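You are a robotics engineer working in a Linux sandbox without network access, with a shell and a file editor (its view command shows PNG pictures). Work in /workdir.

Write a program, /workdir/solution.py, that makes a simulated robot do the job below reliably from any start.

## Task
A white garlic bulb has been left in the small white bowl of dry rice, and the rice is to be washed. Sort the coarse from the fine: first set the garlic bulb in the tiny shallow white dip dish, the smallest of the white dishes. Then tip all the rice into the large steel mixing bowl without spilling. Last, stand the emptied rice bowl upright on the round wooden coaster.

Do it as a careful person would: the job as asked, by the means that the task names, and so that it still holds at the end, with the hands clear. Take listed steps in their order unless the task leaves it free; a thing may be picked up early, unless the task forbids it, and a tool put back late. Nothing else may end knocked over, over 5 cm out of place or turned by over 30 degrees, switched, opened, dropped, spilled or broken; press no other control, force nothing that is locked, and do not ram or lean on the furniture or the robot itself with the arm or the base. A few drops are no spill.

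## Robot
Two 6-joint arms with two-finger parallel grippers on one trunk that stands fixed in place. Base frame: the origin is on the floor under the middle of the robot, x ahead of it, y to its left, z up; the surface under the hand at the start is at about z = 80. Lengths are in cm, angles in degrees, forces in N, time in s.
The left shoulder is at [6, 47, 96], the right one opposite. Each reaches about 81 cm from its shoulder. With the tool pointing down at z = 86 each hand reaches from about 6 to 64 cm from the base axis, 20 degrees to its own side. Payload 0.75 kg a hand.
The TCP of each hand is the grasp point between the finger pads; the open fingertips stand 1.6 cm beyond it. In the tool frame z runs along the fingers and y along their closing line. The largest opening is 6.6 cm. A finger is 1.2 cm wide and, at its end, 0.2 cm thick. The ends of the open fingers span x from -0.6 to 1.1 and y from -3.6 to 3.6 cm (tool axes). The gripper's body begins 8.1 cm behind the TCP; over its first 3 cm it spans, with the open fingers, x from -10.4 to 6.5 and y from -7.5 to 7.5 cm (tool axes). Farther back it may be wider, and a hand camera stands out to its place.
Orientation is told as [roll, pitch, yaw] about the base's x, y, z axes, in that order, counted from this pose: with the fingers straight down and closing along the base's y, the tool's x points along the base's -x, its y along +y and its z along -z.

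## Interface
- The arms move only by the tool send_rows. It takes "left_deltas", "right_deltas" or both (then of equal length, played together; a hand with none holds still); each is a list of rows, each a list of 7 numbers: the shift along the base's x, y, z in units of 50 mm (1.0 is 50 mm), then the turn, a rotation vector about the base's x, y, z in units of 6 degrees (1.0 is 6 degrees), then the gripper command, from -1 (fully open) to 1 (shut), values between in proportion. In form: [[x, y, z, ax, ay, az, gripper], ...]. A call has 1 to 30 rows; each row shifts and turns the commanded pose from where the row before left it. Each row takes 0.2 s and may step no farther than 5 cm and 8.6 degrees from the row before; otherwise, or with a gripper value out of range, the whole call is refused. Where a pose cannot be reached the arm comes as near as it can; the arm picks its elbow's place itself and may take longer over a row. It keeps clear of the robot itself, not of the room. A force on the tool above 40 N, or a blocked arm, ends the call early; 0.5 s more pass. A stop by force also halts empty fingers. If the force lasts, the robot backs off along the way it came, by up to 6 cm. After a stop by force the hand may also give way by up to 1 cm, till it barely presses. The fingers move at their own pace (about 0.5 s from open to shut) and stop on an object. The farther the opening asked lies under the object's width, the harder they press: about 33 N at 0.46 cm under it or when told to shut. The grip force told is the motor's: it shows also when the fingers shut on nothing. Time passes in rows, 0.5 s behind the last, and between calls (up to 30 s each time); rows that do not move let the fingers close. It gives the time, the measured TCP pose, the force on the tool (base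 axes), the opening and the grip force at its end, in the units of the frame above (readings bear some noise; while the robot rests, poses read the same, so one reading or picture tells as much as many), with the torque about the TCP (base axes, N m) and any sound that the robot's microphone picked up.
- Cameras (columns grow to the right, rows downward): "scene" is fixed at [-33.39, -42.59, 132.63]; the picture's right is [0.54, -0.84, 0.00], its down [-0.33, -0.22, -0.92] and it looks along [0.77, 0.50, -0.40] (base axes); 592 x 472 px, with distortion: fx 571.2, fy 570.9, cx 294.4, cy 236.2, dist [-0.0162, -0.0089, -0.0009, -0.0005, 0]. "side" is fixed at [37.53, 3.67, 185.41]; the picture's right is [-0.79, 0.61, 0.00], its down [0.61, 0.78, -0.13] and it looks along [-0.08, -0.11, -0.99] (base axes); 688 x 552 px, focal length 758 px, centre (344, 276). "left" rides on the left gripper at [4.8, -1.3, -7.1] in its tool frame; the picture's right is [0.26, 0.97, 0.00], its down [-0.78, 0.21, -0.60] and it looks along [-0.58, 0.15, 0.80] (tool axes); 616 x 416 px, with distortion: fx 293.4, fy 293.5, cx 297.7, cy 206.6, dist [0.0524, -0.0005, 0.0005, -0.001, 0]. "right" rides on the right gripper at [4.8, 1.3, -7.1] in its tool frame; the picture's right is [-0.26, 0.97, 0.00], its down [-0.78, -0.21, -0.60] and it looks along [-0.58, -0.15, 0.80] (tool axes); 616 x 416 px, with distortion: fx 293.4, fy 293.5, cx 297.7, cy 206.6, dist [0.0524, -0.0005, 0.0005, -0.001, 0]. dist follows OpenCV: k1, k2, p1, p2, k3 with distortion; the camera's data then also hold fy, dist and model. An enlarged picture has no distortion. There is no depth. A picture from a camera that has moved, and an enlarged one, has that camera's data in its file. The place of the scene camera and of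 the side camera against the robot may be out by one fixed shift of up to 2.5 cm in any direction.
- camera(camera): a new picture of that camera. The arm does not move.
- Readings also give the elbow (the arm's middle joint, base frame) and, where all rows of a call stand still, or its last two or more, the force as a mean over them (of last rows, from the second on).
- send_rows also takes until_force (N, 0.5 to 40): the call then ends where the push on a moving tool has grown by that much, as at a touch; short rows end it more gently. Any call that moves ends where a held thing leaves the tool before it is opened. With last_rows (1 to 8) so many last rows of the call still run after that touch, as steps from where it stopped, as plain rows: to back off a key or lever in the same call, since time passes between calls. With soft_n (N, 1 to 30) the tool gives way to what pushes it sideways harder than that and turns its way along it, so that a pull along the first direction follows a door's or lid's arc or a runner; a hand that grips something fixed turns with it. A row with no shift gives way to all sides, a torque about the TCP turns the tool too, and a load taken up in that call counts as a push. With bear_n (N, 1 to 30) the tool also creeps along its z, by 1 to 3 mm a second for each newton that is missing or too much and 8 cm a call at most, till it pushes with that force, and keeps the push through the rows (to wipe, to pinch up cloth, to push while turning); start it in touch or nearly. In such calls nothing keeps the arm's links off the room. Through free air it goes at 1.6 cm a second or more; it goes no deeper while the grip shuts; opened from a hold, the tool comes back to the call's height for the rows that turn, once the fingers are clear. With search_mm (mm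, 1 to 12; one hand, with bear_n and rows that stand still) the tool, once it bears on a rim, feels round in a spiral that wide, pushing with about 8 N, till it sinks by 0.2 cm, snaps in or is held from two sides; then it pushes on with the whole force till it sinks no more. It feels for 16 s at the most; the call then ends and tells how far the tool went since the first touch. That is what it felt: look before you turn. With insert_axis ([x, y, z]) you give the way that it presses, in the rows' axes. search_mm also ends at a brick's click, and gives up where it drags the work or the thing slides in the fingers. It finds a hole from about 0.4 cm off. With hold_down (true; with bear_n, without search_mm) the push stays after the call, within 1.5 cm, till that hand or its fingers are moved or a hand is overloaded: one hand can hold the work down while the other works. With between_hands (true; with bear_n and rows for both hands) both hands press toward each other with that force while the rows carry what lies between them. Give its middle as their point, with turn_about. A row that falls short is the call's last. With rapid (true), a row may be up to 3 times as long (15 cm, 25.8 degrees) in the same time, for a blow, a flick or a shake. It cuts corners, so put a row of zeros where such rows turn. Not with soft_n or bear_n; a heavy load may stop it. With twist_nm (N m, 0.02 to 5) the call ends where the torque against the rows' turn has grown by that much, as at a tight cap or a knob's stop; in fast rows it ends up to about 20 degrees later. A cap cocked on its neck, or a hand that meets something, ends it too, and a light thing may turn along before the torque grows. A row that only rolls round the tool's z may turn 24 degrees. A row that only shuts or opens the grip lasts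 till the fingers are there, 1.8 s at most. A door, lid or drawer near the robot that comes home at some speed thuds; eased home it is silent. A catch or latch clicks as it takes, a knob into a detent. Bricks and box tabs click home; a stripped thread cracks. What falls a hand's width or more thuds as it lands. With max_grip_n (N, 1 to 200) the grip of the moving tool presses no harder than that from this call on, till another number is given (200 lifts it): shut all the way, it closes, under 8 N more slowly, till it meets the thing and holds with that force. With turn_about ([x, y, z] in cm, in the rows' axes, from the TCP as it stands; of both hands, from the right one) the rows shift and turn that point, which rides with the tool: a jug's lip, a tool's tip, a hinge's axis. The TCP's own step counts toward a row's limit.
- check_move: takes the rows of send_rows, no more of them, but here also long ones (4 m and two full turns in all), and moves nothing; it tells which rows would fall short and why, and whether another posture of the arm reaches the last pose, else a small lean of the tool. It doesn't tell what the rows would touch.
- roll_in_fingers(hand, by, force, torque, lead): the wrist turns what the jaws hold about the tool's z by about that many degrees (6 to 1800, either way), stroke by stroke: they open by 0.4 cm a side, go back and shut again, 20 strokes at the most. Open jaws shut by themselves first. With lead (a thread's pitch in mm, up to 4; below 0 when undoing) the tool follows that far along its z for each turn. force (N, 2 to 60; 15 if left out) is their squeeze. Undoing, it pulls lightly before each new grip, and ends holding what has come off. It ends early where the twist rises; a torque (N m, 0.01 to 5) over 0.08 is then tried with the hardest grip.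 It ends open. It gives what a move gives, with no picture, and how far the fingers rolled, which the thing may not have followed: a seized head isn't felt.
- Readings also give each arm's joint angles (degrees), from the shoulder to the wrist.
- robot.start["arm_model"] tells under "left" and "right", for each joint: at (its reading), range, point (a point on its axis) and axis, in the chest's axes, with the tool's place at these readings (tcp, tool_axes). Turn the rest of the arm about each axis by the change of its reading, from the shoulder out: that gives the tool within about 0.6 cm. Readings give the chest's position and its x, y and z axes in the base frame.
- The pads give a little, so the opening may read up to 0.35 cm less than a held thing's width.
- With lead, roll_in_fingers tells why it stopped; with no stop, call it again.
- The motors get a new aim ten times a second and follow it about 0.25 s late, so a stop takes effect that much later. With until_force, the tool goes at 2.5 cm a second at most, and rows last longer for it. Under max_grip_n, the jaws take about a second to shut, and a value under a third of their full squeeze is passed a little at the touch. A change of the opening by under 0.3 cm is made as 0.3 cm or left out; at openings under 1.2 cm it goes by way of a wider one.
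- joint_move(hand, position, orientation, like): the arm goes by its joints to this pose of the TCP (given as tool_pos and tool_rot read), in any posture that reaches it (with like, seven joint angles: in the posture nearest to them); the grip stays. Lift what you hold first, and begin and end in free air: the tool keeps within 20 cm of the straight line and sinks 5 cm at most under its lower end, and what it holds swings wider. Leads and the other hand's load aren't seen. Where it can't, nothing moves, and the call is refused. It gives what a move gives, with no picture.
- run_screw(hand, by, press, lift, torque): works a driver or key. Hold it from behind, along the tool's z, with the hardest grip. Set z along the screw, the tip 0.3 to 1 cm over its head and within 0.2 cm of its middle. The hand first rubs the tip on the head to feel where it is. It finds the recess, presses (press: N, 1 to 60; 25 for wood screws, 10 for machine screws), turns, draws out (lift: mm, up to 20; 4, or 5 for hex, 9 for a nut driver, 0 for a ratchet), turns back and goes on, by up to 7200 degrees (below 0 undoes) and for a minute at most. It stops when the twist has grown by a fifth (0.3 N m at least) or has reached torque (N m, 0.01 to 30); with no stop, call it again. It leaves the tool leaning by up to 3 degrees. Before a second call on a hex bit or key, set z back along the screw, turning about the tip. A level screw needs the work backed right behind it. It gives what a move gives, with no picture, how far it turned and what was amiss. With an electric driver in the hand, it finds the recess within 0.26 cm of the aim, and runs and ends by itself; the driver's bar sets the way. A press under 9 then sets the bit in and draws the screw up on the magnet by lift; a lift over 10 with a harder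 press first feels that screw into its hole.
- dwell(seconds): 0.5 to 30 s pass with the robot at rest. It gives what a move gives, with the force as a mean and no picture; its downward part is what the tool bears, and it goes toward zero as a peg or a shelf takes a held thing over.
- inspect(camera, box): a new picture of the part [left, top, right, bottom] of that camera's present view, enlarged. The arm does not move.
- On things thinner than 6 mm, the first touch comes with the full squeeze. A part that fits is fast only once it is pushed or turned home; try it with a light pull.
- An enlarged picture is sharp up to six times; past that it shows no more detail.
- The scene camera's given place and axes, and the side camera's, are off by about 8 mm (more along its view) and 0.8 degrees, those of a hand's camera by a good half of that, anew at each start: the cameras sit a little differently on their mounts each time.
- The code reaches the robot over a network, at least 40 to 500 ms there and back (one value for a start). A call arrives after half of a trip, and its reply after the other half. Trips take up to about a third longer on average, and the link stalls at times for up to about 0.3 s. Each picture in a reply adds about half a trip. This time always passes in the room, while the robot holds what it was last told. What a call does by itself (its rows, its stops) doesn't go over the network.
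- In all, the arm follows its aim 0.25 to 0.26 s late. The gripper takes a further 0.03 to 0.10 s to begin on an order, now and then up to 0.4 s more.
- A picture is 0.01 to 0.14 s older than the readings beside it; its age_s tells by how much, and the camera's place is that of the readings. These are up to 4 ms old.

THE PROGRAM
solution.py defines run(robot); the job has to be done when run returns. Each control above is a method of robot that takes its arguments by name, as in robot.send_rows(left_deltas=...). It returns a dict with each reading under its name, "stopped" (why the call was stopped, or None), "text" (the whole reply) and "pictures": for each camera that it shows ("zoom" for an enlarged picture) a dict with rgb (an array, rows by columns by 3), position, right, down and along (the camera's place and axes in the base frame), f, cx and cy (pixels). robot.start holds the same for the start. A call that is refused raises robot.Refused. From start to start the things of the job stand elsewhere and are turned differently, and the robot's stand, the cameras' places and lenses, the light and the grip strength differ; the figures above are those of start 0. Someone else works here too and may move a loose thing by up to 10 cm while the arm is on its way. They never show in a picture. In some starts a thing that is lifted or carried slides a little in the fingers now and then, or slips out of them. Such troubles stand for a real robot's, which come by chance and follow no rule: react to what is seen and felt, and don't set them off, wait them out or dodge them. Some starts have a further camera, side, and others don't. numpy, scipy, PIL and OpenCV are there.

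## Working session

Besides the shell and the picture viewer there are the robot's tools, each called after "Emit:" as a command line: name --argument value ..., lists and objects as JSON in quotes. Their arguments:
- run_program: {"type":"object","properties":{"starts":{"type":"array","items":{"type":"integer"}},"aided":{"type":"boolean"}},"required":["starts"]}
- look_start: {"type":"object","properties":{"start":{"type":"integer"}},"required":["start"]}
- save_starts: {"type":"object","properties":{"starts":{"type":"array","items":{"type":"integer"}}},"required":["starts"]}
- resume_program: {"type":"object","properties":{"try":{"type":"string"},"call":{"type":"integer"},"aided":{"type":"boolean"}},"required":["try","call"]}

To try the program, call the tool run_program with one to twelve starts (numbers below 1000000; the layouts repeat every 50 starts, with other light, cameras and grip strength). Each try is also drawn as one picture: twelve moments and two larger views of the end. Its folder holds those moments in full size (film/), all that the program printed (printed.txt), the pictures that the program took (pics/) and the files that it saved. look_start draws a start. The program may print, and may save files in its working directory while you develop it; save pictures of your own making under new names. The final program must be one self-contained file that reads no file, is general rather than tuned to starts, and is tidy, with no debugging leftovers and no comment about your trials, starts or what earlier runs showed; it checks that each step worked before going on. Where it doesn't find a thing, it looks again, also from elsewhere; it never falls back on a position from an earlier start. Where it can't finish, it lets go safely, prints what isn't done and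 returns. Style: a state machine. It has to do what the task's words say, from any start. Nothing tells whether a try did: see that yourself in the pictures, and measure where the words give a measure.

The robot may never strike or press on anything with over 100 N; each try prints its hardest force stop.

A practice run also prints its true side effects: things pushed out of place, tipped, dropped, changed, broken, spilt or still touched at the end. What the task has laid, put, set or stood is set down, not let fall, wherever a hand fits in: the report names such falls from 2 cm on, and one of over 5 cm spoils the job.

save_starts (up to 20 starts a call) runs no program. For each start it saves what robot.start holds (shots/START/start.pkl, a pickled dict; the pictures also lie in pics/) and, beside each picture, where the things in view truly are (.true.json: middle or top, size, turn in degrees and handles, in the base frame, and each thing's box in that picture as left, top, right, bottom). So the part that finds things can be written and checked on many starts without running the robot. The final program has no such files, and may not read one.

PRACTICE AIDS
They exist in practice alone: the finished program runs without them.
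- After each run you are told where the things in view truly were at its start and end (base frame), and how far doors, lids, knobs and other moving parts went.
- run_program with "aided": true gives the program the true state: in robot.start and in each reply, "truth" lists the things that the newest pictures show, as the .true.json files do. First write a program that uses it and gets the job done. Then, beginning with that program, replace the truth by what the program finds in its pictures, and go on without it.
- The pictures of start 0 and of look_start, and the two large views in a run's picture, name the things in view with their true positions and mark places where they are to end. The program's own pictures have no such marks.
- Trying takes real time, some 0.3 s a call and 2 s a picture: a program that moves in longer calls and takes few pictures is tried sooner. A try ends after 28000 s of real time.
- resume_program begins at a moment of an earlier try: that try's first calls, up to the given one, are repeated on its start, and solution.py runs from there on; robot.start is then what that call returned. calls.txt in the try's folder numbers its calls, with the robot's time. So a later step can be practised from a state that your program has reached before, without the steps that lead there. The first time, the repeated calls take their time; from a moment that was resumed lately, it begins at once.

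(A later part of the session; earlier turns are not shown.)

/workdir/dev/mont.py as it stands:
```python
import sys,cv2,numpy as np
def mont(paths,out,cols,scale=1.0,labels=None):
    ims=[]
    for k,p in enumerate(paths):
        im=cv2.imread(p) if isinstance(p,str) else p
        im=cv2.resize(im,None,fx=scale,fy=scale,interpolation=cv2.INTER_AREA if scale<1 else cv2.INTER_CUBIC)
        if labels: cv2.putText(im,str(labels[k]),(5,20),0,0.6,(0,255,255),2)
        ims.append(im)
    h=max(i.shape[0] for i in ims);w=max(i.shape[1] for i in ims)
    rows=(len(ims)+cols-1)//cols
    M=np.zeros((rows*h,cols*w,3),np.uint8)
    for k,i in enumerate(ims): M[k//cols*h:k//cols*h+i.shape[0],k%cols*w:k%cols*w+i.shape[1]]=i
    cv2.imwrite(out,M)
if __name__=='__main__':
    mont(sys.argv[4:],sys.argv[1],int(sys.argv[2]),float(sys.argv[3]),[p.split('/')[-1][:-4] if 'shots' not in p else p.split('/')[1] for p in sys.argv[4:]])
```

Emit:
run_program --starts '[0,1,3]' --aided true

```text
start 0: the program ran to its end; ended at 107 s after 96 calls; force stops 0; side effects: spilled 48 ml or g; mixing bowl was pushed out of place; something was spilt; picture: runs/008_start0/film.png
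truly, at the start (base frame, cm): garlic bulb middle [40.0, -27.0, 83.3], turned -90.0 degrees; dip dish middle [29.6, -12.3, 81.5], turned -157.0 degrees; small rice bowl middle [40.0, -27.0, 82.8], turned -90.0 degrees; steel mixing bowl middle [38.0, 11.0, 86.2], turned -90.0 degrees; round wooden coaster middle [47.0, -15.0, 80.7], turned -90.0 degrees; scrap of leek skin middle [24.0, 57.3, 80.1], turned -85.0 degrees; bamboo chopping board middle [40.4, 59.5, 80.9], turned -90.0 degrees; leek middle [51.1, 53.6, 82.9], turned -90.0 degrees; induction plate heat dial middle [56.4, -41.0, 83.7], turned to 210.0 degrees (shut 210.0, open 0.0)
truly, at the end (base frame, cm): garlic bulb middle [30.0, -13.3, 83.7], turned -84.0 degrees; dip dish middle [29.6, -12.4, 81.5], turned -156.0 degrees; small rice bowl middle [47.4, -15.3, 84.2], turned -80.0 degrees; steel mixing bowl middle [34.0, 17.0, 86.2], turned -65.0 degrees; round wooden coaster middle [47.0, -14.9, 80.7], turned -90.0 degrees; tomato middle [55.2, -6.2, 82.6]; tomato middle [55.6, 3.7, 82.6]; measuring jug middle [70.5, -4.5, 87.2], turned 110.0 degrees; induction plate heat dial middle [56.4, -41.0, 83.7], turned to 210.0 degrees (shut 210.0, open 0.0); kitchen scale tare button middle [57.8, 11.4, 81.9], slid to -0.0 (shut 0.0, open 0.2); scrap of leek skin middle [24.0, 57.3, 80.1], turned -85.0 degrees; wok middle [76.7, -37.8, 93.1], turned -82.0 degrees; induction plate middle [74.0, -33.0, 83.2], turned -90.0 degrees; bamboo chopping board middle [40.4, 59.5, 80.9], turned -90.0 degrees; glass wok lid middle [34.8, 78.0, 83.9], turned -90.0 degrees; leek middle [51.1, 53.6, 82.9], turned -90.0 degrees
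truly, parts that move: induction plate heat dial turns from 210 (shut) to 0 (open) degrees: 210 at the start, 210 to 210 on the way, 210 at the end; kitchen scale tare button slides from 0 (shut) to 2 (open) mm: -0 at the start, -0 to -0 on the way, -0 at the end; top drawer slides from 0 (shut) to 475 (open) mm: 0 at the start, 0 to 0 on the way, 0 at the end

start 1: the program ran to its end; ended at 103 s after 96 calls; force stops 0; side effects: none; picture: runs/008_start1/film.png
truly, at the start (base frame, cm): garlic bulb middle [40.0, -22.0, 83.3], turned -90.0 degrees; dip dish middle [32.1, -8.3, 81.5], turned 70.0 degrees; small rice bowl middle [40.0, -22.0, 82.8], turned -90.0 degrees; steel mixing bowl middle [38.0, 16.0, 86.2], turned -90.0 degrees; round wooden coaster middle [47.0, -10.0, 80.7], turned -90.0 degrees; scrap of leek skin middle [24.0, 62.3, 80.1], turned -85.0 degrees; leek middle [51.1, 58.6, 82.9], turned -90.0 degrees; bamboo chopping board middle [40.4, 64.5, 80.9], turned -90.0 degrees
truly, at the end (base frame, cm): garlic bulb middle [32.7, -8.6, 83.5], turned -82.0 degrees; dip dish middle [32.2, -8.5, 81.5], turned 70.0 degrees; small rice bowl middle [47.6, -10.3, 84.2], turned -84.0 degrees; steel mixing bowl middle [38.9, 16.3, 86.2], turned -101.0 degrees; round wooden coaster middle [47.0, -10.0, 80.7], turned -90.0 degrees; tomato middle [55.2, -1.2, 82.6]; tomato middle [55.6, 8.7, 82.6]; measuring jug middle [70.5, 0.5, 87.2], turned 110.0 degrees; induction plate heat dial middle [56.4, -36.0, 83.7], turned to 210.0 degrees (shut 210.0, open 0.0); kitchen scale tare button middle [57.8, 16.4, 81.9], slid to -0.0 (shut 0.0, open 0.2); wok middle [76.7, -32.8, 93.1], turned -82.0 degrees; induction plate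 middle [74.0, -28.0, 83.2], turned -90.0 degrees; scrap of leek skin middle [24.0, 62.3, 80.1], turned -85.0 degrees; bamboo chopping board middle [40.4, 64.5, 80.9], turned -90.0 degrees; leek middle [51.1, 58.6, 82.9], turned -90.0 degrees; kitchen scale middle [66.0, 22.5, 80.9], turned -86.0 degrees
truly, parts that move: induction plate heat dial turns from 210 (shut) to 0 (open) degrees: 210 at the start, 210 to 210 on the way, 210 at the end; kitchen scale tare button slides from 0 (shut) to 2 (open) mm: -0 at the start, -0 to -0 on the way, -0 at the end; top drawer slides from 0 (shut) to 475 (open) mm: 0 at the start, 0 to 0 on the way, 0 at the end; second drawer slides from 0 (shut) to 475 (open) mm: 0 at the start, 0 to 0 on the way, 0 at the end

start 3: the program ran to its end; ended at 147 s after 96 calls; force stops 0; side effects: none; picture: runs/008_start3/film.png
truly, at the start (base frame, cm): garlic bulb middle [40.0, -27.0, 83.3], turned -90.0 degrees; dip dish middle [27.8, -14.9, 81.5], turned -2.0 degrees; small rice bowl middle [40.0, -27.0, 82.8], turned -90.0 degrees; steel mixing bowl middle [32.8, 5.4, 86.2], turned -92.0 degrees; round wooden coaster middle [47.0, -15.0, 80.7], turned -90.0 degrees; bamboo chopping board middle [40.4, 59.5, 80.9], turned -90.0 degrees; leek middle [51.1, 53.6, 82.9], turned -90.0 degrees; induction plate heat dial middle [56.3, -41.0, 83.7], turned to 210.0 degrees (shut 210.0, open 0.0)
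truly, at the end (base frame, cm): garlic bulb middle [28.1, -14.7, 83.4], turned -85.0 degrees; dip dish middle [27.8, -14.9, 81.5], turned -2.0 degrees; small rice bowl middle [39.9, -26.8, 82.8], turned -88.0 degrees; steel mixing bowl middle [32.8, 5.4, 86.2], turned -92.0 degrees; round wooden coaster middle [47.0, -15.0, 80.7], turned -90.0 degrees; tomato middle [55.2, -6.2, 82.6]; tomato middle [55.6, 3.7, 82.6]; measuring jug middle [70.5, -4.5, 87.2], turned 110.0 degrees; induction plate heat dial middle [56.3, -41.0, 83.7], turned to 210.0 degrees (shut 210.0, open 0.0); kitchen scale tare button middle [57.8, 11.4, 81.9], slid to -0.0 (shut 0.0, open 0.2); wok middle [76.7, -37.8, 93.1], turned -82.0 degrees; induction plate middle [74.0, -33.0, 83.2], turned -90.0 degrees; scrap of leek skin middle [24.0, 57.3, 80.1], turned -85.0 degrees; bamboo chopping board middle [40.4, 59.5, 80.9], turned -90.0 degrees; glass wok lid middle [34.8, 78.0, 83.9], turned -90.0 degrees; kitchen scale middle [66.0, 17.5, 80.9], turned -86.0 degrees
truly, parts that move: induction plate heat dial turns from 210 (shut) to 0 (open) degrees: 210 at the start, 210 to 210 on the way, 210 at the end; kitchen scale tare button slides from 0 (shut) to 2 (open) mm: -0 at the start, -0 to -0 on the way, -0 at the end; top drawer slides from 0 (shut) to 475 (open) mm: 0 at the start, 0 to 0 on the way, 0 at the end; second drawer slides from 0 (shut) to 475 (open) mm: 0 at the start, 0 to 0 on the way, 0 at the end
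```

View /workdir/runs/008_start1/film.png

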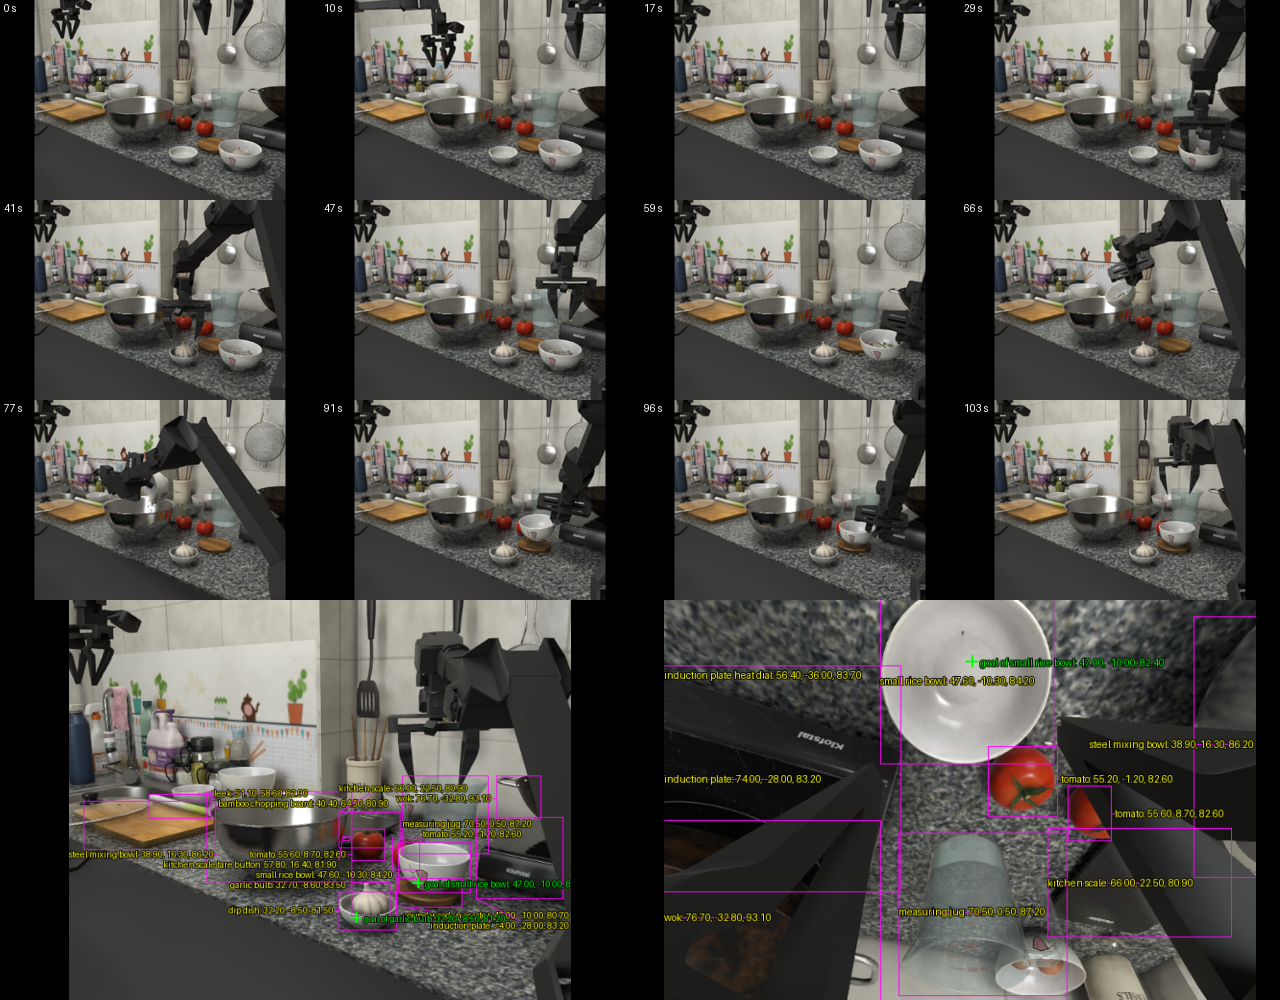

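```bash
cd /workdir && cat runs/008_start1/notes.txt | grep -v "camera right$\|inspect\|dip dish" | cut -c1-170 | tail -n +38; ls runs/008_start1/pics/*.png | tr '\n' ' ' | sed 's/runs.008_start1.pics.//g'
```

```text
  #24 31.30 r 8 [40.54, -21.62, 89.96] [-2.9, 0.2, 36.3] F [1.8, 0.1, -9.4] w 5.46 13.50 
     located True tool [ 40.57 -21.2   90.08] shift [0.03 0.42 0.12] tilt [2.21 1.66 0.  ]
       truth garlic bulb [40.2, -21.9, 89.9] 1 [87.3, 92.6]
       truth small rice bowl [40.0, -22.0, 82.8] 0 [80.0, 85.7]
  #27 34.00 r 8 [32.39, -8.28, 89.8] [-2.6, -0.1, 36.4] F [-7.3, -12.6, -0.6] w 5.43 12.70 
     located True tool [32.44 -8.02 90.01] shift [0.05 0.26 0.21] tilt [1.63 2.33 0.26]
  #29 36.40 r 7 [32.41, -7.89, 85.68] [-2.6, -1.2, 36.1] F [1.4, 2.2, 5.8] w 5.43 12.90 
err [-0.07  0.1  -0.11]
  #30 37.50 r 3 [32.47, -8.04, 83.93] [-2.6, -1.2, 36.1] F [-0.1, 3.5, 6.4] w 5.43 12.90 
err [-0.01 -0.05 -0.06]
       truth garlic bulb [32.1, -8.4, 83.8] 3 [81.1, 86.6]
       truth small rice bowl [40.0, -22.0, 82.8] 0 [80.0, 85.7]
  #32 38.90 r 2 [32.46, -8.29, 83.66] [-3.2, -0.7, 35.9] F [-6.8, -9.0, 1.0] w 6.03 0.10 
  #33 40.70 r 6 [32.6, -7.97, 87.86] [-3.1, -0.7, 35.8] F [0.5, 0.7, -9.4] w 6.03 0.10 
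  #34 41.70 r 2 [32.61, -7.94, 87.96] [-3.0, -0.7, 35.8] F [2.0, 3.8, -8.2] w 6.60 0.00 
  #35 42.90 r 3 [32.47, -7.99, 96.09] [-2.4, -1.0, 36.4] F [0.5, 2.2, -7.5] w 6.60 0.10 
     located True tool [32.49 -7.7  96.28] shift [0.02 0.29 0.19] tilt [1.65 2.46 0.6 ]
       truth garlic bulb [32.5, -8.5, 83.5] 6 [80.6, 86.5]
       truth small rice bowl [40.0, -22.0, 82.8] 0 [80.0, 85.7]
  #38 45.20 r 6 [40.4, -22.0, 95.02] [-2.6, -1.0, 35.9] F [13.5, 11.4, 1.6] w 6.60 0.10 
     located True tool [ 40.42 -21.52  95.2 ] shift [0.02 0.48 0.18] tilt [2.32 1.8  0.37]
bowl [ 40.2  -21.56  80.  ]
yaw -60.00 [  24.     21.84  125.58  138.36   16.06 -137.38]
  #40 46.80 r 2 [40.42, -22.18, 94.98] [-2.9, -0.9, 35.9] F [11.4, 8.9, -0.3] w 3.00 0.10 
  #41 49.00 r 8 [41.97, -26.9, 94.31] [9.0, -45.1, 24.6] F [11.9, 6.8, -3.5] w 3.00 0.10 
     located True tool [ 42.47 -26.9   94.64] shift [ 0.5  -0.    0.33] tilt [ 1.14  0.3  -0.29]
  #43 50.70 r 4 [41.48, -27.21, 88.22] [10.8, -42.9, 22.3] F [0.1, 0.9, 2.8] w 3.00 0.10 
     located True tool [ 42.13 -27.39  88.59] shift [ 0.65 -0.18  0.37] tilt [ 1.12 -0.33 -0.79]
bowl [ 40.56 -21.24  79.92]
  #45 52.50 r 3 [41.32, -26.56, 86.04] [12.1, -42.9, 22.5] F [0.1, 1.2, 5.6] w 3.00 0.00 
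  #46 53.70 r 3 [41.39, -26.64, 84.76] [11.8, -43.2, 22.3] F [0.6, 0.3, 6.8] w 3.00 0.10 
err [-0.23 -0.   -0.02]
     located True tool [ 42.17 -26.93  85.11] shift [ 0.78 -0.29  0.35] tilt [ 1.07 -0.43 -1.38]
       truth garlic bulb [32.6, -8.6, 83.5] 5 [80.6, 86.4]
       truth small rice bowl [40.0, -22.0, 82.8] 0 [80.0, 85.7]
  #49 55.30 r 2 [41.3, -26.5, 84.71] [11.8, -43.2, 22.6] F [-2.9, -0.6, 3.5] w 1.32 0.70 
  #50 56.70 r 3 [41.35, -26.53, 84.73] [11.8, -43.4, 22.4] F [-0.4, 0.6, 7.4] w 0.51 24.00 
     located True tool [ 42.14 -26.83  85.07] shift [ 0.79 -0.3   0.34] tilt [ 1.07 -0.45 -1.46]
       truth garlic bulb [32.6, -8.7, 83.5] 5 [80.6, 86.4]
       truth small rice bowl [39.6, -22.4, 83.0] 4 [79.6, 86.5]
  #53 58.90 r 6 [41.97, -26.43, 87.94] [10.8, -43.7, 23.7] F [3.2, -0.9, -9.0] w 0.48 23.90 
     located True tool [ 42.68 -26.62  88.27] shift [ 0.71 -0.19  0.33] tilt [ 1.43 -0.15 -1.27]
       truth garlic bulb [32.6, -8.6, 83.5] 5 [80.6, 86.4]
       truth small rice bowl [40.2, -22.4, 85.6] 7 [82.0, 89.3]
  #56 61.60 r 8 [41.26, -26.09, 99.8] [12.4, -44.4, 24.2] F [2.4, 3.3, -12.6] w 0.48 24.30 
     located True tool [ 41.72 -26.02 100.2 ] shift [0.46 0.07 0.4 ] tilt [ 1.76  0.45 -0.39]
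       truth garlic bulb [32.6, -8.7, 83.5] 5 [80.6, 86.4]
       truth small rice bowl [39.0, -21.8, 97.8] 7 [94.3, 101.3]
  #59 66.20 r 18 [45.16, 7.13, 100.43] [-29.5, -43.8, 74.0] F [-10.8, -20.8, -5.1] w 0.42 24.20 
     located False tool [ 45.62   7.2  100.83] shift [0.46 0.07 0.4 ] tilt [ 1.76  0.45 -0.39]
       truth garlic bulb [32.7, -8.6, 83.5] 5 [80.6, 86.4]
       truth small rice bowl [43.6, 9.5, 95.3] 34 [88.4, 102.2]
  #62 69.00 r 9 [43.85, 7.97, 101.97] [-54.7, -37.2, 89.8] F [0.3, -2.8, 1.5] w 0.42 24.90 
theta 50 err [-0.21  0.17 -0.41] [ 65.86  48.9   50.54 -60.11  44.18  27.36]
     located False tool [ 44.31   8.04 102.37] shift [0.46 0.07 0.4 ] tilt [ 1.76  0.45 -0.39]
       truth garlic bulb [32.7, -8.6, 83.5] 5 [80.6, 86.4]
       truth small rice bowl [44.1, 9.2, 95.8] 54 [87.6, 104.0]
  #65 71.40 r 7 [41.87, 8.99, 103.09] [-70.9, -29.2, 98.6] F [1.0, -3.9, 2.0] w 0.42 24.40 
theta 65 err [-0.13  0.    0.11] [ 70.52  50.93  51.51 -78.61  50.7   33.27]
     located False tool [ 42.33   9.06 103.49] shift [0.46 0.07 0.4 ] tilt [ 1.76  0.45 -0.39]
       truth garlic bulb [32.7, -8.6, 83.5] 5 [80.6, 86.4]
       truth small rice bowl [43.7, 9.3, 96.7] 69 [88.1, 105.2]
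  #68 73.80 r 7 [39.44, 10.47, 104.42] [-83.6, -19.2, 104.4] F [-3.2, -18.0, -0.2] w 0.42 23.70 
theta 80 err [-0.19  0.11  0.42] [ 74.47  53.93  50.48 -91.99  57.51  32.56]
     located False tool [ 39.9   10.54 104.82] shift [0.46 0.07 0.4 ] tilt [ 1.76  0.45 -0.39]
       truth garlic bulb [32.7, -8.6, 83.5] 5 [80.6, 86.4]
       truth small rice bowl [43.2, 9.7, 98.1] 84 [89.9, 106.4]
  #71 76.20 r 7 [37.16, 11.85, 104.44] [-94.2, -8.2, 107.1] F [-3.6, -21.9, -0.3] w 0.39 23.80 
theta 95 err [ 0.05  0.04 -0.12] [  77.22   58.09   49.67 -104.06   63.74   30.37]
     located False tool [ 37.62  11.92 104.84] shift [0.46 0.07 0.4 ] tilt [ 1.76  0.45 -0.39]
       truth garlic bulb [32.7, -8.6, 83.5] 5 [80.6, 86.4]
       truth small rice bowl [42.3, 10.1, 98.9] 98 [90.8, 107.1]
  #74 78.70 r 7 [34.39, 13.29, 105.52] [-105.1, 2.6, 107.9] F [1.2, -3.5, 3.4] w 0.39 23.80 
theta 110 err [-0.23  0.04  0.59] [  79.42   61.48   48.52 -115.69   69.3    26.02]
     located False tool [ 34.85  13.36 105.92] shift [0.46 0.07 0.4 ] tilt [ 1.76  0.45 -0.39]
       truth garlic bulb [32.7, -8.6, 83.5] 5 [80.6, 86.4]
       truth small rice bowl [40.8, 10.9, 101.0] 114 [92.8, 109.3]
  #77 80.90 r 6 [32.35, 14.55, 104.03] [-114.2, 14.3, 106.4] F [-2.3, -22.6, 3.2] w 0.39 24.30 
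theta 125 err [ 0.03 -0.02 -0.54] [  80.16   65.95   48.36 -126.17   73.33   21.1 ]
     located False tool [ 32.81  14.62 104.43] shift [0.46 0.07 0.4 ] tilt [ 1.76  0.45 -0.39]
       truth garlic bulb [32.7, -8.6, 83.5] 5 [80.6, 86.4]
       truth small rice bowl [39.5, 11.7, 101.3] 128 [93.6, 109.0]
  #80 85.30 r 17 [46.46, 6.59, 101.06] [-33.0, -43.7, 74.7] F [-1.6, 1.9, -7.6] w 0.39 24.40 
  #81 88.30 r 12 [48.83, -15.25, 100.01] [9.8, -43.4, 29.1] F [14.6, 10.8, -3.3] w 0.39 23.40 
     located True tool [ 49.23 -15.21 100.09] shift [0.4  0.04 0.08] tilt [1.6  0.33 0.  ]
  #83 90.80 r 8 [49.12, -15.18, 89.8] [11.3, -44.2, 27.5] F [2.6, -0.6, 4.0] w 0.39 23.80 
     located True tool [ 49.67 -15.35  90.08] shift [ 0.55 -0.17  0.28] tilt [ 1.22  0.38 -0.45]
       truth garlic bulb [32.7, -8.6, 83.5] 5 [80.6, 86.4]
       truth small rice bowl [47.3, -10.8, 86.5] 8 [82.8, 90.2]
  #86 92.90 r 5 [49.13, -14.58, 87.79] [11.6, -45.2, 27.5] F [1.8, -2.4, 4.6] w 0.39 24.00 
  #87 94.50 r 5 [49.41, -14.71, 87.15] [11.7, -45.5, 26.6] F [0.4, -2.8, 7.7] w 0.42 23.40 
     located True tool [ 50.02 -14.93  87.43] shift [ 0.61 -0.22  0.28] tilt [ 1.4   0.17 -0.77]
       truth garlic bulb [32.7, -8.6, 83.5] 5 [80.6, 86.4]
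       truth small rice bowl [47.4, -10.2, 84.4] 5 [80.9, 87.9]
  #90 96.30 r 3 [48.94, -14.62, 86.1] [11.0, -44.5, 27.8] F [0.3, -1.2, 3.0] w 1.83 0.50 
  #91 98.30 r 7 [49.1, -14.62, 91.31] [10.6, -44.3, 28.2] F [-0.2, 1.9, -8.5] w 1.83 0.00 
  #92 99.70 r 2 [49.07, -14.59, 91.44] [10.8, -44.3, 28.2] F [1.4, 3.8, -8.7] w 6.60 0.10 
  #93 101.90 r 8 [47.07, -10.48, 99.7] [-4.3, -0.4, 32.8] F [-17.2, -17.1, -6.3] w 6.60 0.10 
     located True tool [ 47.14 -10.19  99.85] shift [0.07 0.29 0.15] tilt [2.12 2.05 1.76]
       truth garlic bulb [32.7, -8.6, 83.5] 5 [80.6, 86.4]
       truth small rice bowl [47.6, -10.3, 84.2] 0 [81.4, 87.1]
       truth garlic bulb [32.7, -8.6, 83.5] 5 [80.6, 86.4]
       truth small rice bowl [47.6, -10.3, 84.2] 0 [81.4, 87.1]
cpu 9.45
000_left.png 000_right.png 000_scene.png 000_side.png 002_right.png 004_right.png 007_right.png 009_left.png 012_left.png 014_left.png 018_right.png 020_right.png 023_right.png 028_zoom.png 030_right.png 031_zoom.png 034_right.png 037_zoom.png 043_right.png 044_zoom.png 046_right.png 050_right.png 052_right.png 056_right.png 057_zoom.png 060_right.png 061_zoom.png 064_right.png 065_zoom.png 067_right.png 068_zoom.png 071_right.png 072_zoom.png 074_right.png 075_zoom.png 078_right.png 079_zoom.png 081_right.png 082_zoom.png 084_right.png 085_zoom.png 088_right.png 089_zoom.png 091_right.png 092_zoom.png 096_right.png 099_right.png 100_zoom.png 103_right.png 104_zoom.png 111_right.png 112_zoom.png 113_zoom.png 
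```

```bash
cd /workdir/runs/008_start1/pics && python3 ../../../dev/mont.py /tmp/m.png 4 0.55 056_right.png 057_zoom.png 060_right.png 061_zoom.png 067_right.png 072_zoom.png 074_right.png 075_zoom.png 078_right.png 079_zoom.png 081_right.png 082_zoom.png 084_right.png 085_zoom.png 088_right.png 089_zoom.png 091_right.png 092_zoom.png 111_right.png 113_zoom.png
```

```text
(no output)
```

View /tmp/m.png

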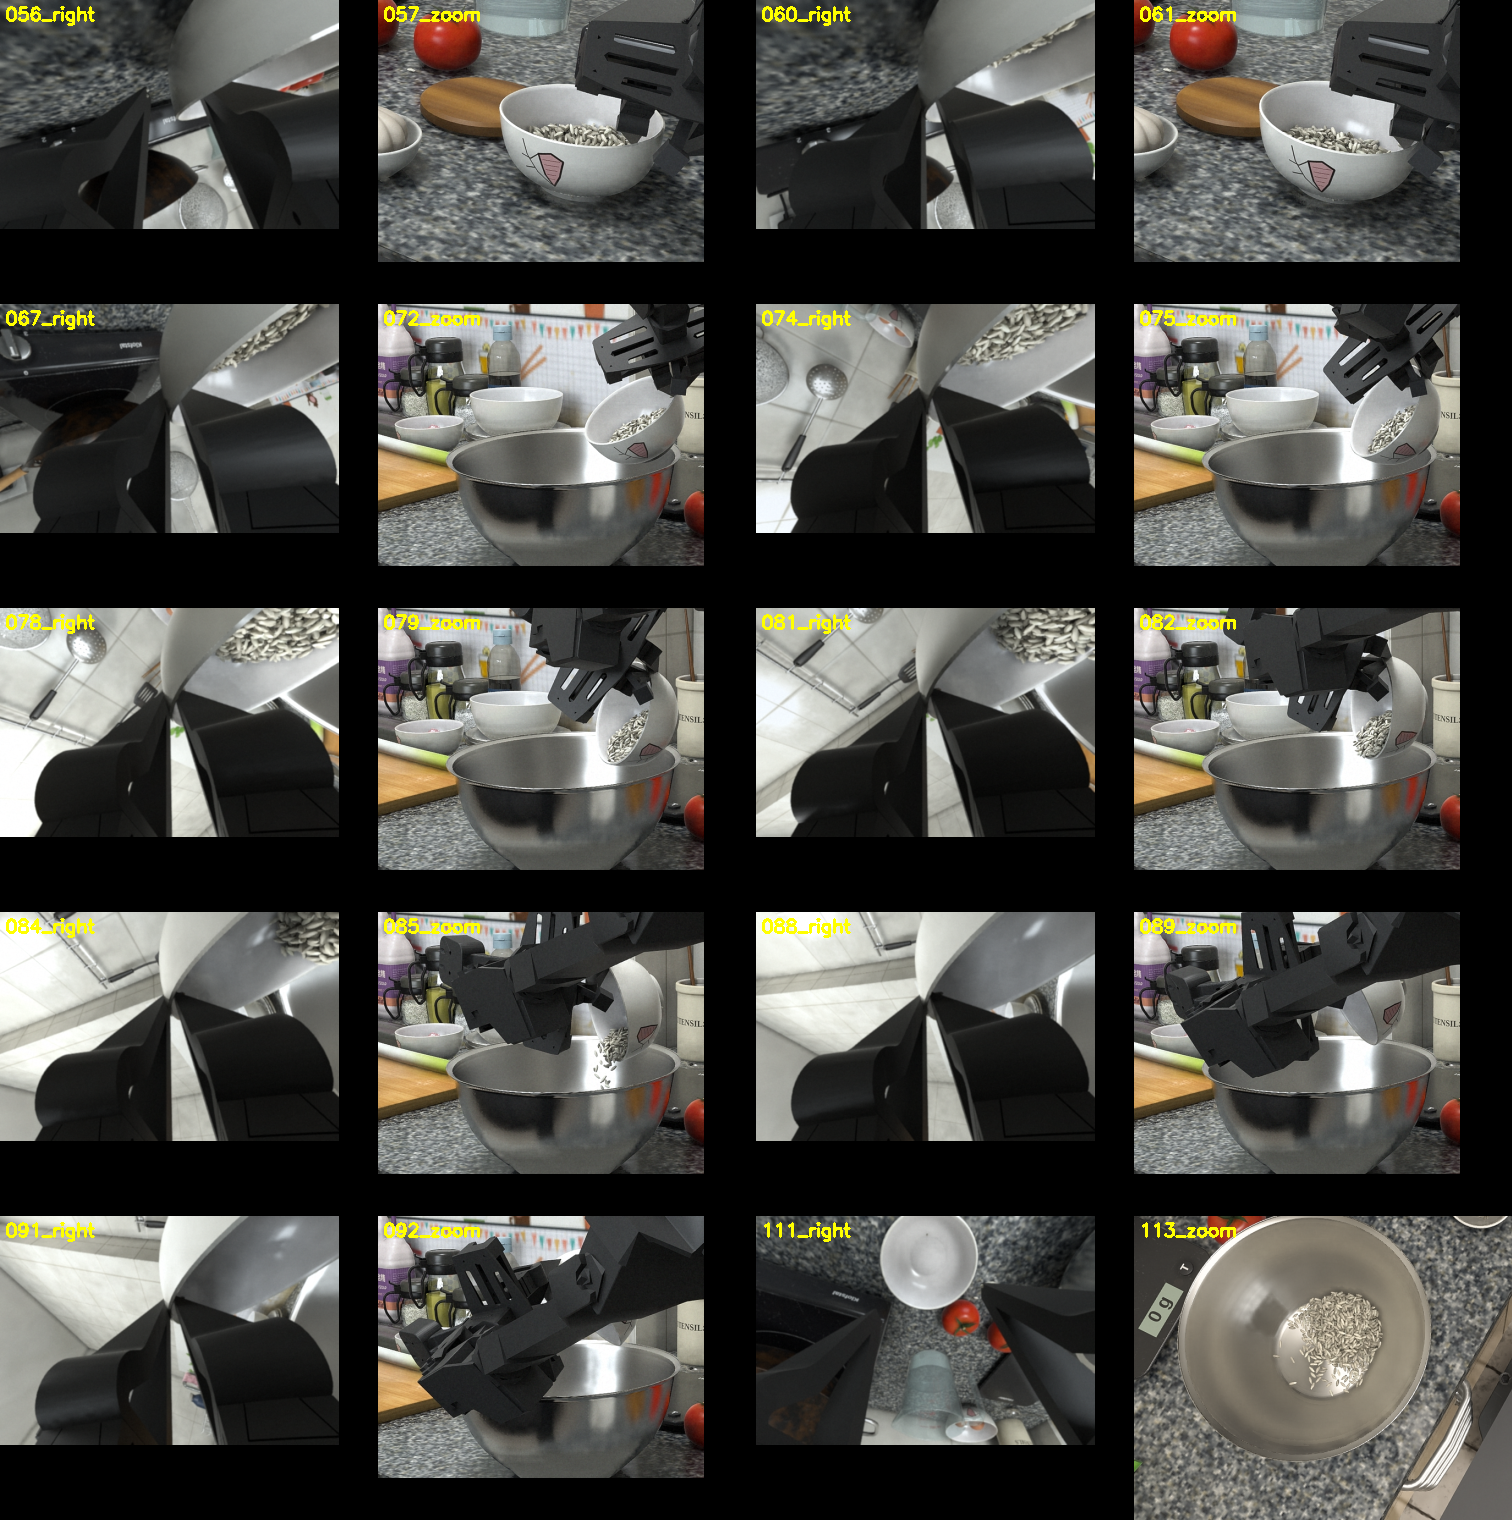

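```bash
cd /workdir && for s in 0 3; do echo == $s; cat runs/008_start$s/notes.txt | grep -v "camera right$\|inspect\|dip dish" | cut -c1-170 | sed -n '27,200p' | awk '/^yaw/{f=1} !f || !/garlic/' | head -62; done
```

```text
== 0
bowl [ 39.84 -26.81  80.15]
  #18 24.90 r 4 [40.42, -26.96, 88.25] [-4.0, -0.7, 30.9] F [2.4, 0.7, 6.2] w 6.59 0.00 
     located True tool [ 40.16 -27.11  88.47] shift [-0.26 -0.15  0.22] tilt [ 2.62  3.26 -1.23]
bowl [ 39.86 -26.82  80.06]
  #20 26.70 r 4 [40.23, -26.47, 86.01] [-3.8, -1.5, 31.7] F [3.3, 1.3, 6.3] w 6.59 0.10 
err [-0.21  0.01  0.03]
  #21 28.10 r 4 [40.42, -26.44, 83.88] [-3.8, -1.5, 31.8] F [1.6, 1.4, 5.8] w 6.59 0.10 
err [-0.02  0.04  0.  ]
  #22 30.60 r 5 [40.37, -26.57, 83.74] [-4.1, -1.1, 31.8] F [-0.6, -1.1, 3.0] w 5.40 15.90 
       truth garlic bulb [40.4, -26.9, 84.0] 7 [81.1, 86.9]
       truth small rice bowl [40.0, -27.0, 82.8] 0 [80.0, 85.7]
  #24 33.00 r 8 [40.61, -26.49, 89.98] [-4.2, -1.2, 31.9] F [-0.7, -0.1, -9.4] w 5.38 15.50 
     located True tool [ 40.34 -26.66  90.17] shift [-0.27 -0.17  0.19] tilt [ 2.71  3.4  -1.02]
       truth garlic bulb [40.5, -26.8, 90.3] 7 [87.3, 93.2]
       truth small rice bowl [40.0, -27.0, 82.8] 0 [80.0, 85.7]
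  #27 36.20 r 10 [29.91, -11.65, 89.6] [-4.4, -1.6, 31.4] F [-7.5, -14.1, -2.5] w 5.38 15.50 
     located True tool [ 29.63 -12.03  89.87] shift [-0.28 -0.38  0.27] tilt [ 1.05  4.11 -0.95]
  #29 38.60 r 7 [29.88, -11.63, 85.72] [-2.9, -3.2, 31.2] F [2.8, 2.6, 5.6] w 5.38 15.60 
err [-0.08 -0.11 -0.01]
  #30 39.90 r 3 [29.93, -11.66, 83.72] [-3.1, -2.6, 31.4] F [-1.0, -1.9, 4.6] w 5.38 15.20 
err [-0.03 -0.14 -0.21]
       truth garlic bulb [30.0, -12.3, 84.1] 7 [81.1, 87.0]
       truth small rice bowl [40.0, -27.0, 82.8] 0 [80.0, 85.7]
  #32 41.30 r 2 [30.04, -11.64, 83.67] [-3.3, -3.0, 31.5] F [2.2, 2.5, 4.6] w 5.98 0.00 
  #33 43.10 r 6 [30.14, -11.32, 88.22] [-3.1, -3.1, 31.4] F [-0.7, -1.0, -8.9] w 5.98 0.00 
  #34 44.40 r 2 [30.11, -11.28, 88.39] [-2.8, -3.1, 31.9] F [0.6, 2.7, -6.1] w 6.58 0.20 
  #35 45.60 r 3 [29.99, -11.41, 96.09] [-2.8, -3.2, 31.7] F [0.2, 0.0, -8.3] w 6.58 0.10 
     located True tool [ 29.7  -11.78  96.4 ] shift [-0.29 -0.37  0.31] tilt [ 1.24  4.27 -0.18]
       truth garlic bulb [30.1, -12.9, 83.7] 3 [80.9, 86.4]
       truth small rice bowl [40.0, -27.0, 82.8] 0 [80.0, 85.7]
  #38 48.30 r 7 [39.79, -26.62, 94.54] [-2.9, -2.7, 31.1] F [3.2, 2.8, 7.0] w 6.58 0.10 
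     located True tool [ 39.51 -26.71  94.77] shift [-0.28 -0.09  0.23] tilt [ 2.81  3.39 -0.5 ]
bowl [ 39.84 -26.82  80.  ]
yaw -75.00 [ 20.08  16.25 124.35  31.36  10.03 -22.04]
  #40 49.90 r 2 [39.81, -26.69, 94.46] [-2.9, -2.6, 31.0] F [0.8, 0.4, 4.8] w 2.98 0.10 
  #41 51.80 r 6 [41.14, -32.06, 94.33] [6.6, -32.8, 12.8] F [12.0, 6.7, -0.2] w 2.98 0.10 
     located True tool [ 41.24 -32.57  94.32] shift [ 0.1  -0.51 -0.01] tilt [ 2.14  2.11 -1.43]
  #43 53.60 r 4 [40.72, -32.1, 88.54] [7.4, -30.9, 12.6] F [2.3, -0.1, 6.9] w 2.98 0.10 
     located True tool [ 40.89 -32.69  88.53] shift [ 0.17 -0.59 -0.01] tilt [ 1.93  1.92 -1.98]
bowl [ 39.71 -26.89  80.1 ]
  #45 55.20 r 3 [40.66, -31.63, 86.74] [8.0, -31.1, 13.3] F [3.3, -0.3, 7.4] w 2.98 0.10 
  #46 56.50 r 3 [40.75, -31.51, 85.15] [8.1, -30.8, 13.2] F [3.3, 1.0, 6.3] w 2.98 0.10 
err [0.04 0.23 0.03]
     located True tool [ 41.08 -32.1   85.16] shift [ 0.33 -0.59  0.01] tilt [ 1.94  1.64 -2.13]
       truth small rice bowl [40.0, -27.0, 82.8] 0 [80.0, 85.7]
  #49 58.30 r 2 [40.67, -31.58, 85.04] [7.8, -31.0, 13.3] F [1.6, -2.1, 5.5] w 1.27 0.20 
  #50 59.80 r 3 [40.7, -31.51, 85.06] [8.5, -30.9, 12.1] F [-4.6, -0.6, 3.5] w 0.29 33.00 
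     located True tool [ 41.02 -32.1   85.06] shift [ 0.32 -0.59 -0.  ] tilt [ 1.79  1.72 -2.22]
       truth small rice bowl [39.9, -27.0, 82.9] 0 [80.0, 85.7]
  #53 62.10 r 6 [40.71, -31.9, 88.25] [7.1, -31.2, 13.5] F [-0.5, -0.9, -13.8] w 0.24 32.70 
     located True tool [ 40.91 -32.52  88.22] shift [ 0.2  -0.62 -0.03] tilt [ 1.99  1.99 -2.05]
       truth small rice bowl [39.9, -27.5, 85.1] 6 [81.4, 88.7]
  #56 64.90 r 8 [40.76, -32.15, 100.18] [6.4, -31.3, 13.4] F [1.8, -0.2, -12.2] w 0.25 33.20 
     located True tool [ 40.71 -32.43 100.24] shift [-0.05 -0.28  0.06] tilt [ 2.59  2.24 -0.56]
       truth small rice bowl [39.6, -27.4, 97.0] 6 [93.4, 100.7]
  #59 69.70 r 18 [46.32, 1.62, 100.45] [-29.0, -36.8, 57.8] F [-9.9, -21.7, -3.7] w 0.25 33.20 
     located False tool [ 46.27   1.34 100.51] shift [-0.05 -0.28  0.06] tilt [ 2.59  2.24 -0.56]
       truth small rice bowl [45.6, 3.1, 94.3] 34 [87.5, 101.1]
  #62 72.50 r 8 [43.95, 3.0, 102.53] [-53.1, -35.4, 72.5] F [3.8, 3.5, 3.8] w 0.25 33.30 
theta 50 err [-0.17  0.21  0.04] [ 66.83  47.94  50.1  -60.82  60.7   34.1 ]
     located False tool [ 43.9    2.72 102.59] shift [-0.05 -0.28  0.06] tilt [ 2.59  2.24 -0.56]
       truth small rice bowl [45.3, 3.0, 95.5] 54 [87.5, 103.6]
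== 3
bowl [ 40.16 -26.38  79.92]
  #18 29.00 r 3 [40.42, -27.22, 89.03] [-1.8, -0.8, 28.2] F [2.4, 1.9, 5.9] w 6.60 0.10 
     located True tool [ 40.52 -26.61  89.1 ] shift [0.1  0.61 0.07] tilt [1.26 1.05 1.95]
bowl [ 40.17 -26.38  79.92]
  #20 31.60 r 5 [40.23, -26.62, 86.03] [-1.5, -0.2, 28.5] F [3.2, 0.8, 6.2] w 6.60 0.00 
err [-0.17  0.18 -0.1 ]
  #21 33.20 r 4 [40.54, -26.97, 84.04] [-1.5, -0.2, 28.5] F [2.7, 2.9, 6.2] w 6.60 0.20 
err [ 0.14 -0.17  0.01]
  #22 35.70 r 5 [40.51, -27.11, 83.83] [-1.8, -0.1, 28.8] F [3.1, 2.1, 4.0] w 5.39 16.60 
       truth garlic bulb [40.4, -27.1, 83.9] 8 [80.8, 86.9]
       truth small rice bowl [40.0, -27.0, 82.8] 0 [80.0, 85.7]
  #24 38.90 r 9 [40.34, -26.72, 90.14] [-2.0, 0.0, 28.7] F [0.4, -1.1, -9.9] w 5.36 15.10 
     located True tool [ 40.43 -26.1   90.21] shift [0.09 0.62 0.07] tilt [1.32 1.11 2.02]
       truth garlic bulb [40.2, -26.7, 90.2] 8 [87.2, 93.3]
       truth small rice bowl [40.0, -27.0, 82.8] 0 [80.0, 85.7]
  #27 42.80 r 9 [28.23, -14.8, 89.97] [-1.7, -0.4, 28.3] F [-8.8, -13.7, -2.3] w 5.36 15.40 
     located True tool [ 28.27 -14.31  90.04] shift [0.04 0.49 0.07] tilt [0.67 1.57 2.01]
  #29 45.80 r 7 [28.19, -14.75, 85.82] [-1.6, -1.3, 28.6] F [2.0, 2.9, 5.5] w 5.36 15.30 
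err [-0.03 -0.06 -0.11]
  #30 47.20 r 3 [28.21, -14.64, 84.07] [-1.1, -1.1, 28.5] F [1.1, 3.1, 5.9] w 5.36 15.30 
err [-0.01  0.05 -0.06]
       truth garlic bulb [28.1, -14.7, 84.1] 8 [81.1, 87.1]
       truth small rice bowl [40.0, -27.0, 82.8] 0 [80.0, 85.7]
  #32 49.60 r 2 [28.24, -14.69, 84.03] [-1.2, -1.1, 28.6] F [1.4, 0.1, -1.1] w 5.98 0.00 
  #33 51.70 r 6 [28.18, -14.78, 88.18] [-0.9, -1.1, 28.2] F [-0.6, -1.1, -9.3] w 5.98 0.10 
  #34 53.40 r 2 [28.14, -14.69, 88.32] [-0.8, -1.0, 28.1] F [-1.3, -0.7, -9.3] w 6.57 0.00 
  #35 54.80 r 3 [28.4, -14.56, 96.41] [-1.5, -1.1, 28.5] F [0.7, -0.9, -8.3] w 6.57 0.00 
     located True tool [ 28.39 -14.09  96.49] shift [-0.01  0.47  0.08] tilt [0.81 1.71 2.4 ]
       truth garlic bulb [28.1, -14.8, 83.4] 4 [80.6, 86.3]
       truth small rice bowl [40.0, -27.0, 82.8] 0 [80.0, 85.7]
  #38 58.10 r 6 [40.21, -26.74, 94.74] [-1.0, -0.9, 28.0] F [-12.8, -7.3, -1.9] w 6.57 0.10 
     located True tool [ 40.26 -26.07  94.78] shift [0.05 0.67 0.04] tilt [1.38 1.04 2.28]
bowl [ 40.17 -26.38  80.  ]
yaw -70.00 [ 19.48  17.2  130.81 138.75  10.99  46.14]
  #40 60.30 r 2 [40.4, -26.77, 94.77] [-1.0, -1.0, 28.0] F [-8.2, -5.8, 0.3] w 2.98 0.10 
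  #41 66.80 r 28 [40.51, -32.38, 94.08] [-11.5, 38.6, -173.7] F [11.2, 10.6, -3.0] w 2.98 0.10 
     located True tool [ 40.84 -32.05  94.1 ] shift [0.33 0.33 0.02] tilt [-0.11 -0.3   1.13]
  #43 69.20 r 4 [40.21, -33.45, 88.47] [-13.4, 36.0, -179.8] F [0.3, 5.9, 9.0] w 2.98 0.00  right hand out of reach, approached as far as the arm can=row 4 (row 4: joint 
     located True tool [ 40.55 -33.14  88.51] shift [0.34 0.31 0.04] tilt [-0.32 -0.34  0.87]
bowl [ 40.11 -26.48  79.98]
  #45 71.70 r 5 [40.26, -33.98, 86.57] [-11.0, 36.0, -177.7] F [1.0, 1.1, 10.3] w 2.94 0.00  right hand out of reach, approached as far as the arm can=row 5 (row 5: joint
  #46 72.80 r 6 [40.24, -33.99, 86.54] [-11.3, 35.9, -178.2] F [1.9, 1.9, 6.8] w 2.94 0.10  right hand out of reach, approached as far as the arm can=row 1 (row 1: the ar
err [-0.21 -1.65  1.92]
     located True tool [ 40.59 -33.72  86.51] shift [ 0.35  0.27 -0.03] tilt [-0.49 -0.32  0.73]
       truth small rice bowl [40.0, -26.8, 82.9] 1 [80.0, 85.8]
  #49 75.20 r 2 [40.02, -34.1, 86.18] [-10.7, 35.1, -177.7] F [1.5, 1.6, 4.2] w 1.36 0.00 
  #50 76.80 r 3 [39.92, -34.13, 86.11] [-10.6, 35.0, -177.7] F [1.7, 3.0, 6.7] w 0.00 23.30 
     located True tool [ 40.24 -33.85  86.08] shift [ 0.32  0.28 -0.03] tilt [-0.48 -0.39  0.76]
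       truth small rice bowl [40.0, -26.7, 82.8] 0 [80.0, 85.7]
  #53 80.10 r 6 [39.12, -33.38, 88.09] [-13.4, 31.4, -179.9] F [-0.9, 4.4, -8.7] w 0.00 22.80 
     located True tool [ 39.46 -33.02  88.14] shift [0.34 0.36 0.05] tilt [-0.08 -0.36  1.  ]
       truth small rice bowl [40.0, -26.7, 82.8] 0 [80.0, 85.7]
  #56 83.90 r 9 [39.07, -33.69, 98.18] [-10.1, 28.8, -176.0] F [0.9, 0.8, -9.9] w 0.00 22.80 
     located True tool [ 39.26 -33.14  98.2 ] shift [0.19 0.55 0.02] tilt [ 0.56 -0.13  1.85]
       truth small rice bowl [40.0, -26.7, 82.8] 0 [80.0, 85.7]
  #59 90.00 r 20 [42.05, -7.89, 98.3] [26.4, 33.3, -122.8] F [-8.0, -14.3, -2.5] w 0.00 23.10 
     located True tool [42.2  -7.83 98.17] shift [ 0.15  0.06 -0.13] tilt [-0.7   1.25  1.48]
       truth small rice bowl [40.0, -26.7, 82.8] 0 [80.0, 85.7]
  #62 94.40 r 11 [40.05, -5.37, 100.79] [53.1, 31.7, -102.7] F [1.3, 2.5, 4.7] w 0.00 22.60 
theta 50 err [ 0.91 -2.01 -1.68] [  66.37   29.21   83.76  -68.19   51.38 -136.22]
     located True tool [ 40.39  -5.38 100.56] shift [ 0.34 -0.01 -0.23] tilt [-2.06  1.49  0.44]
       truth small rice bowl [40.0, -26.7, 82.8] 0 [80.0, 85.7]
```

```bash
cd /workdir && python3 dev/mont.py /tmp/m.png 4 0.6 runs/008_start0/film/0[4-9]*.png runs/008_start3/film/0[4-9]*.png
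```

```text
(no output)
```

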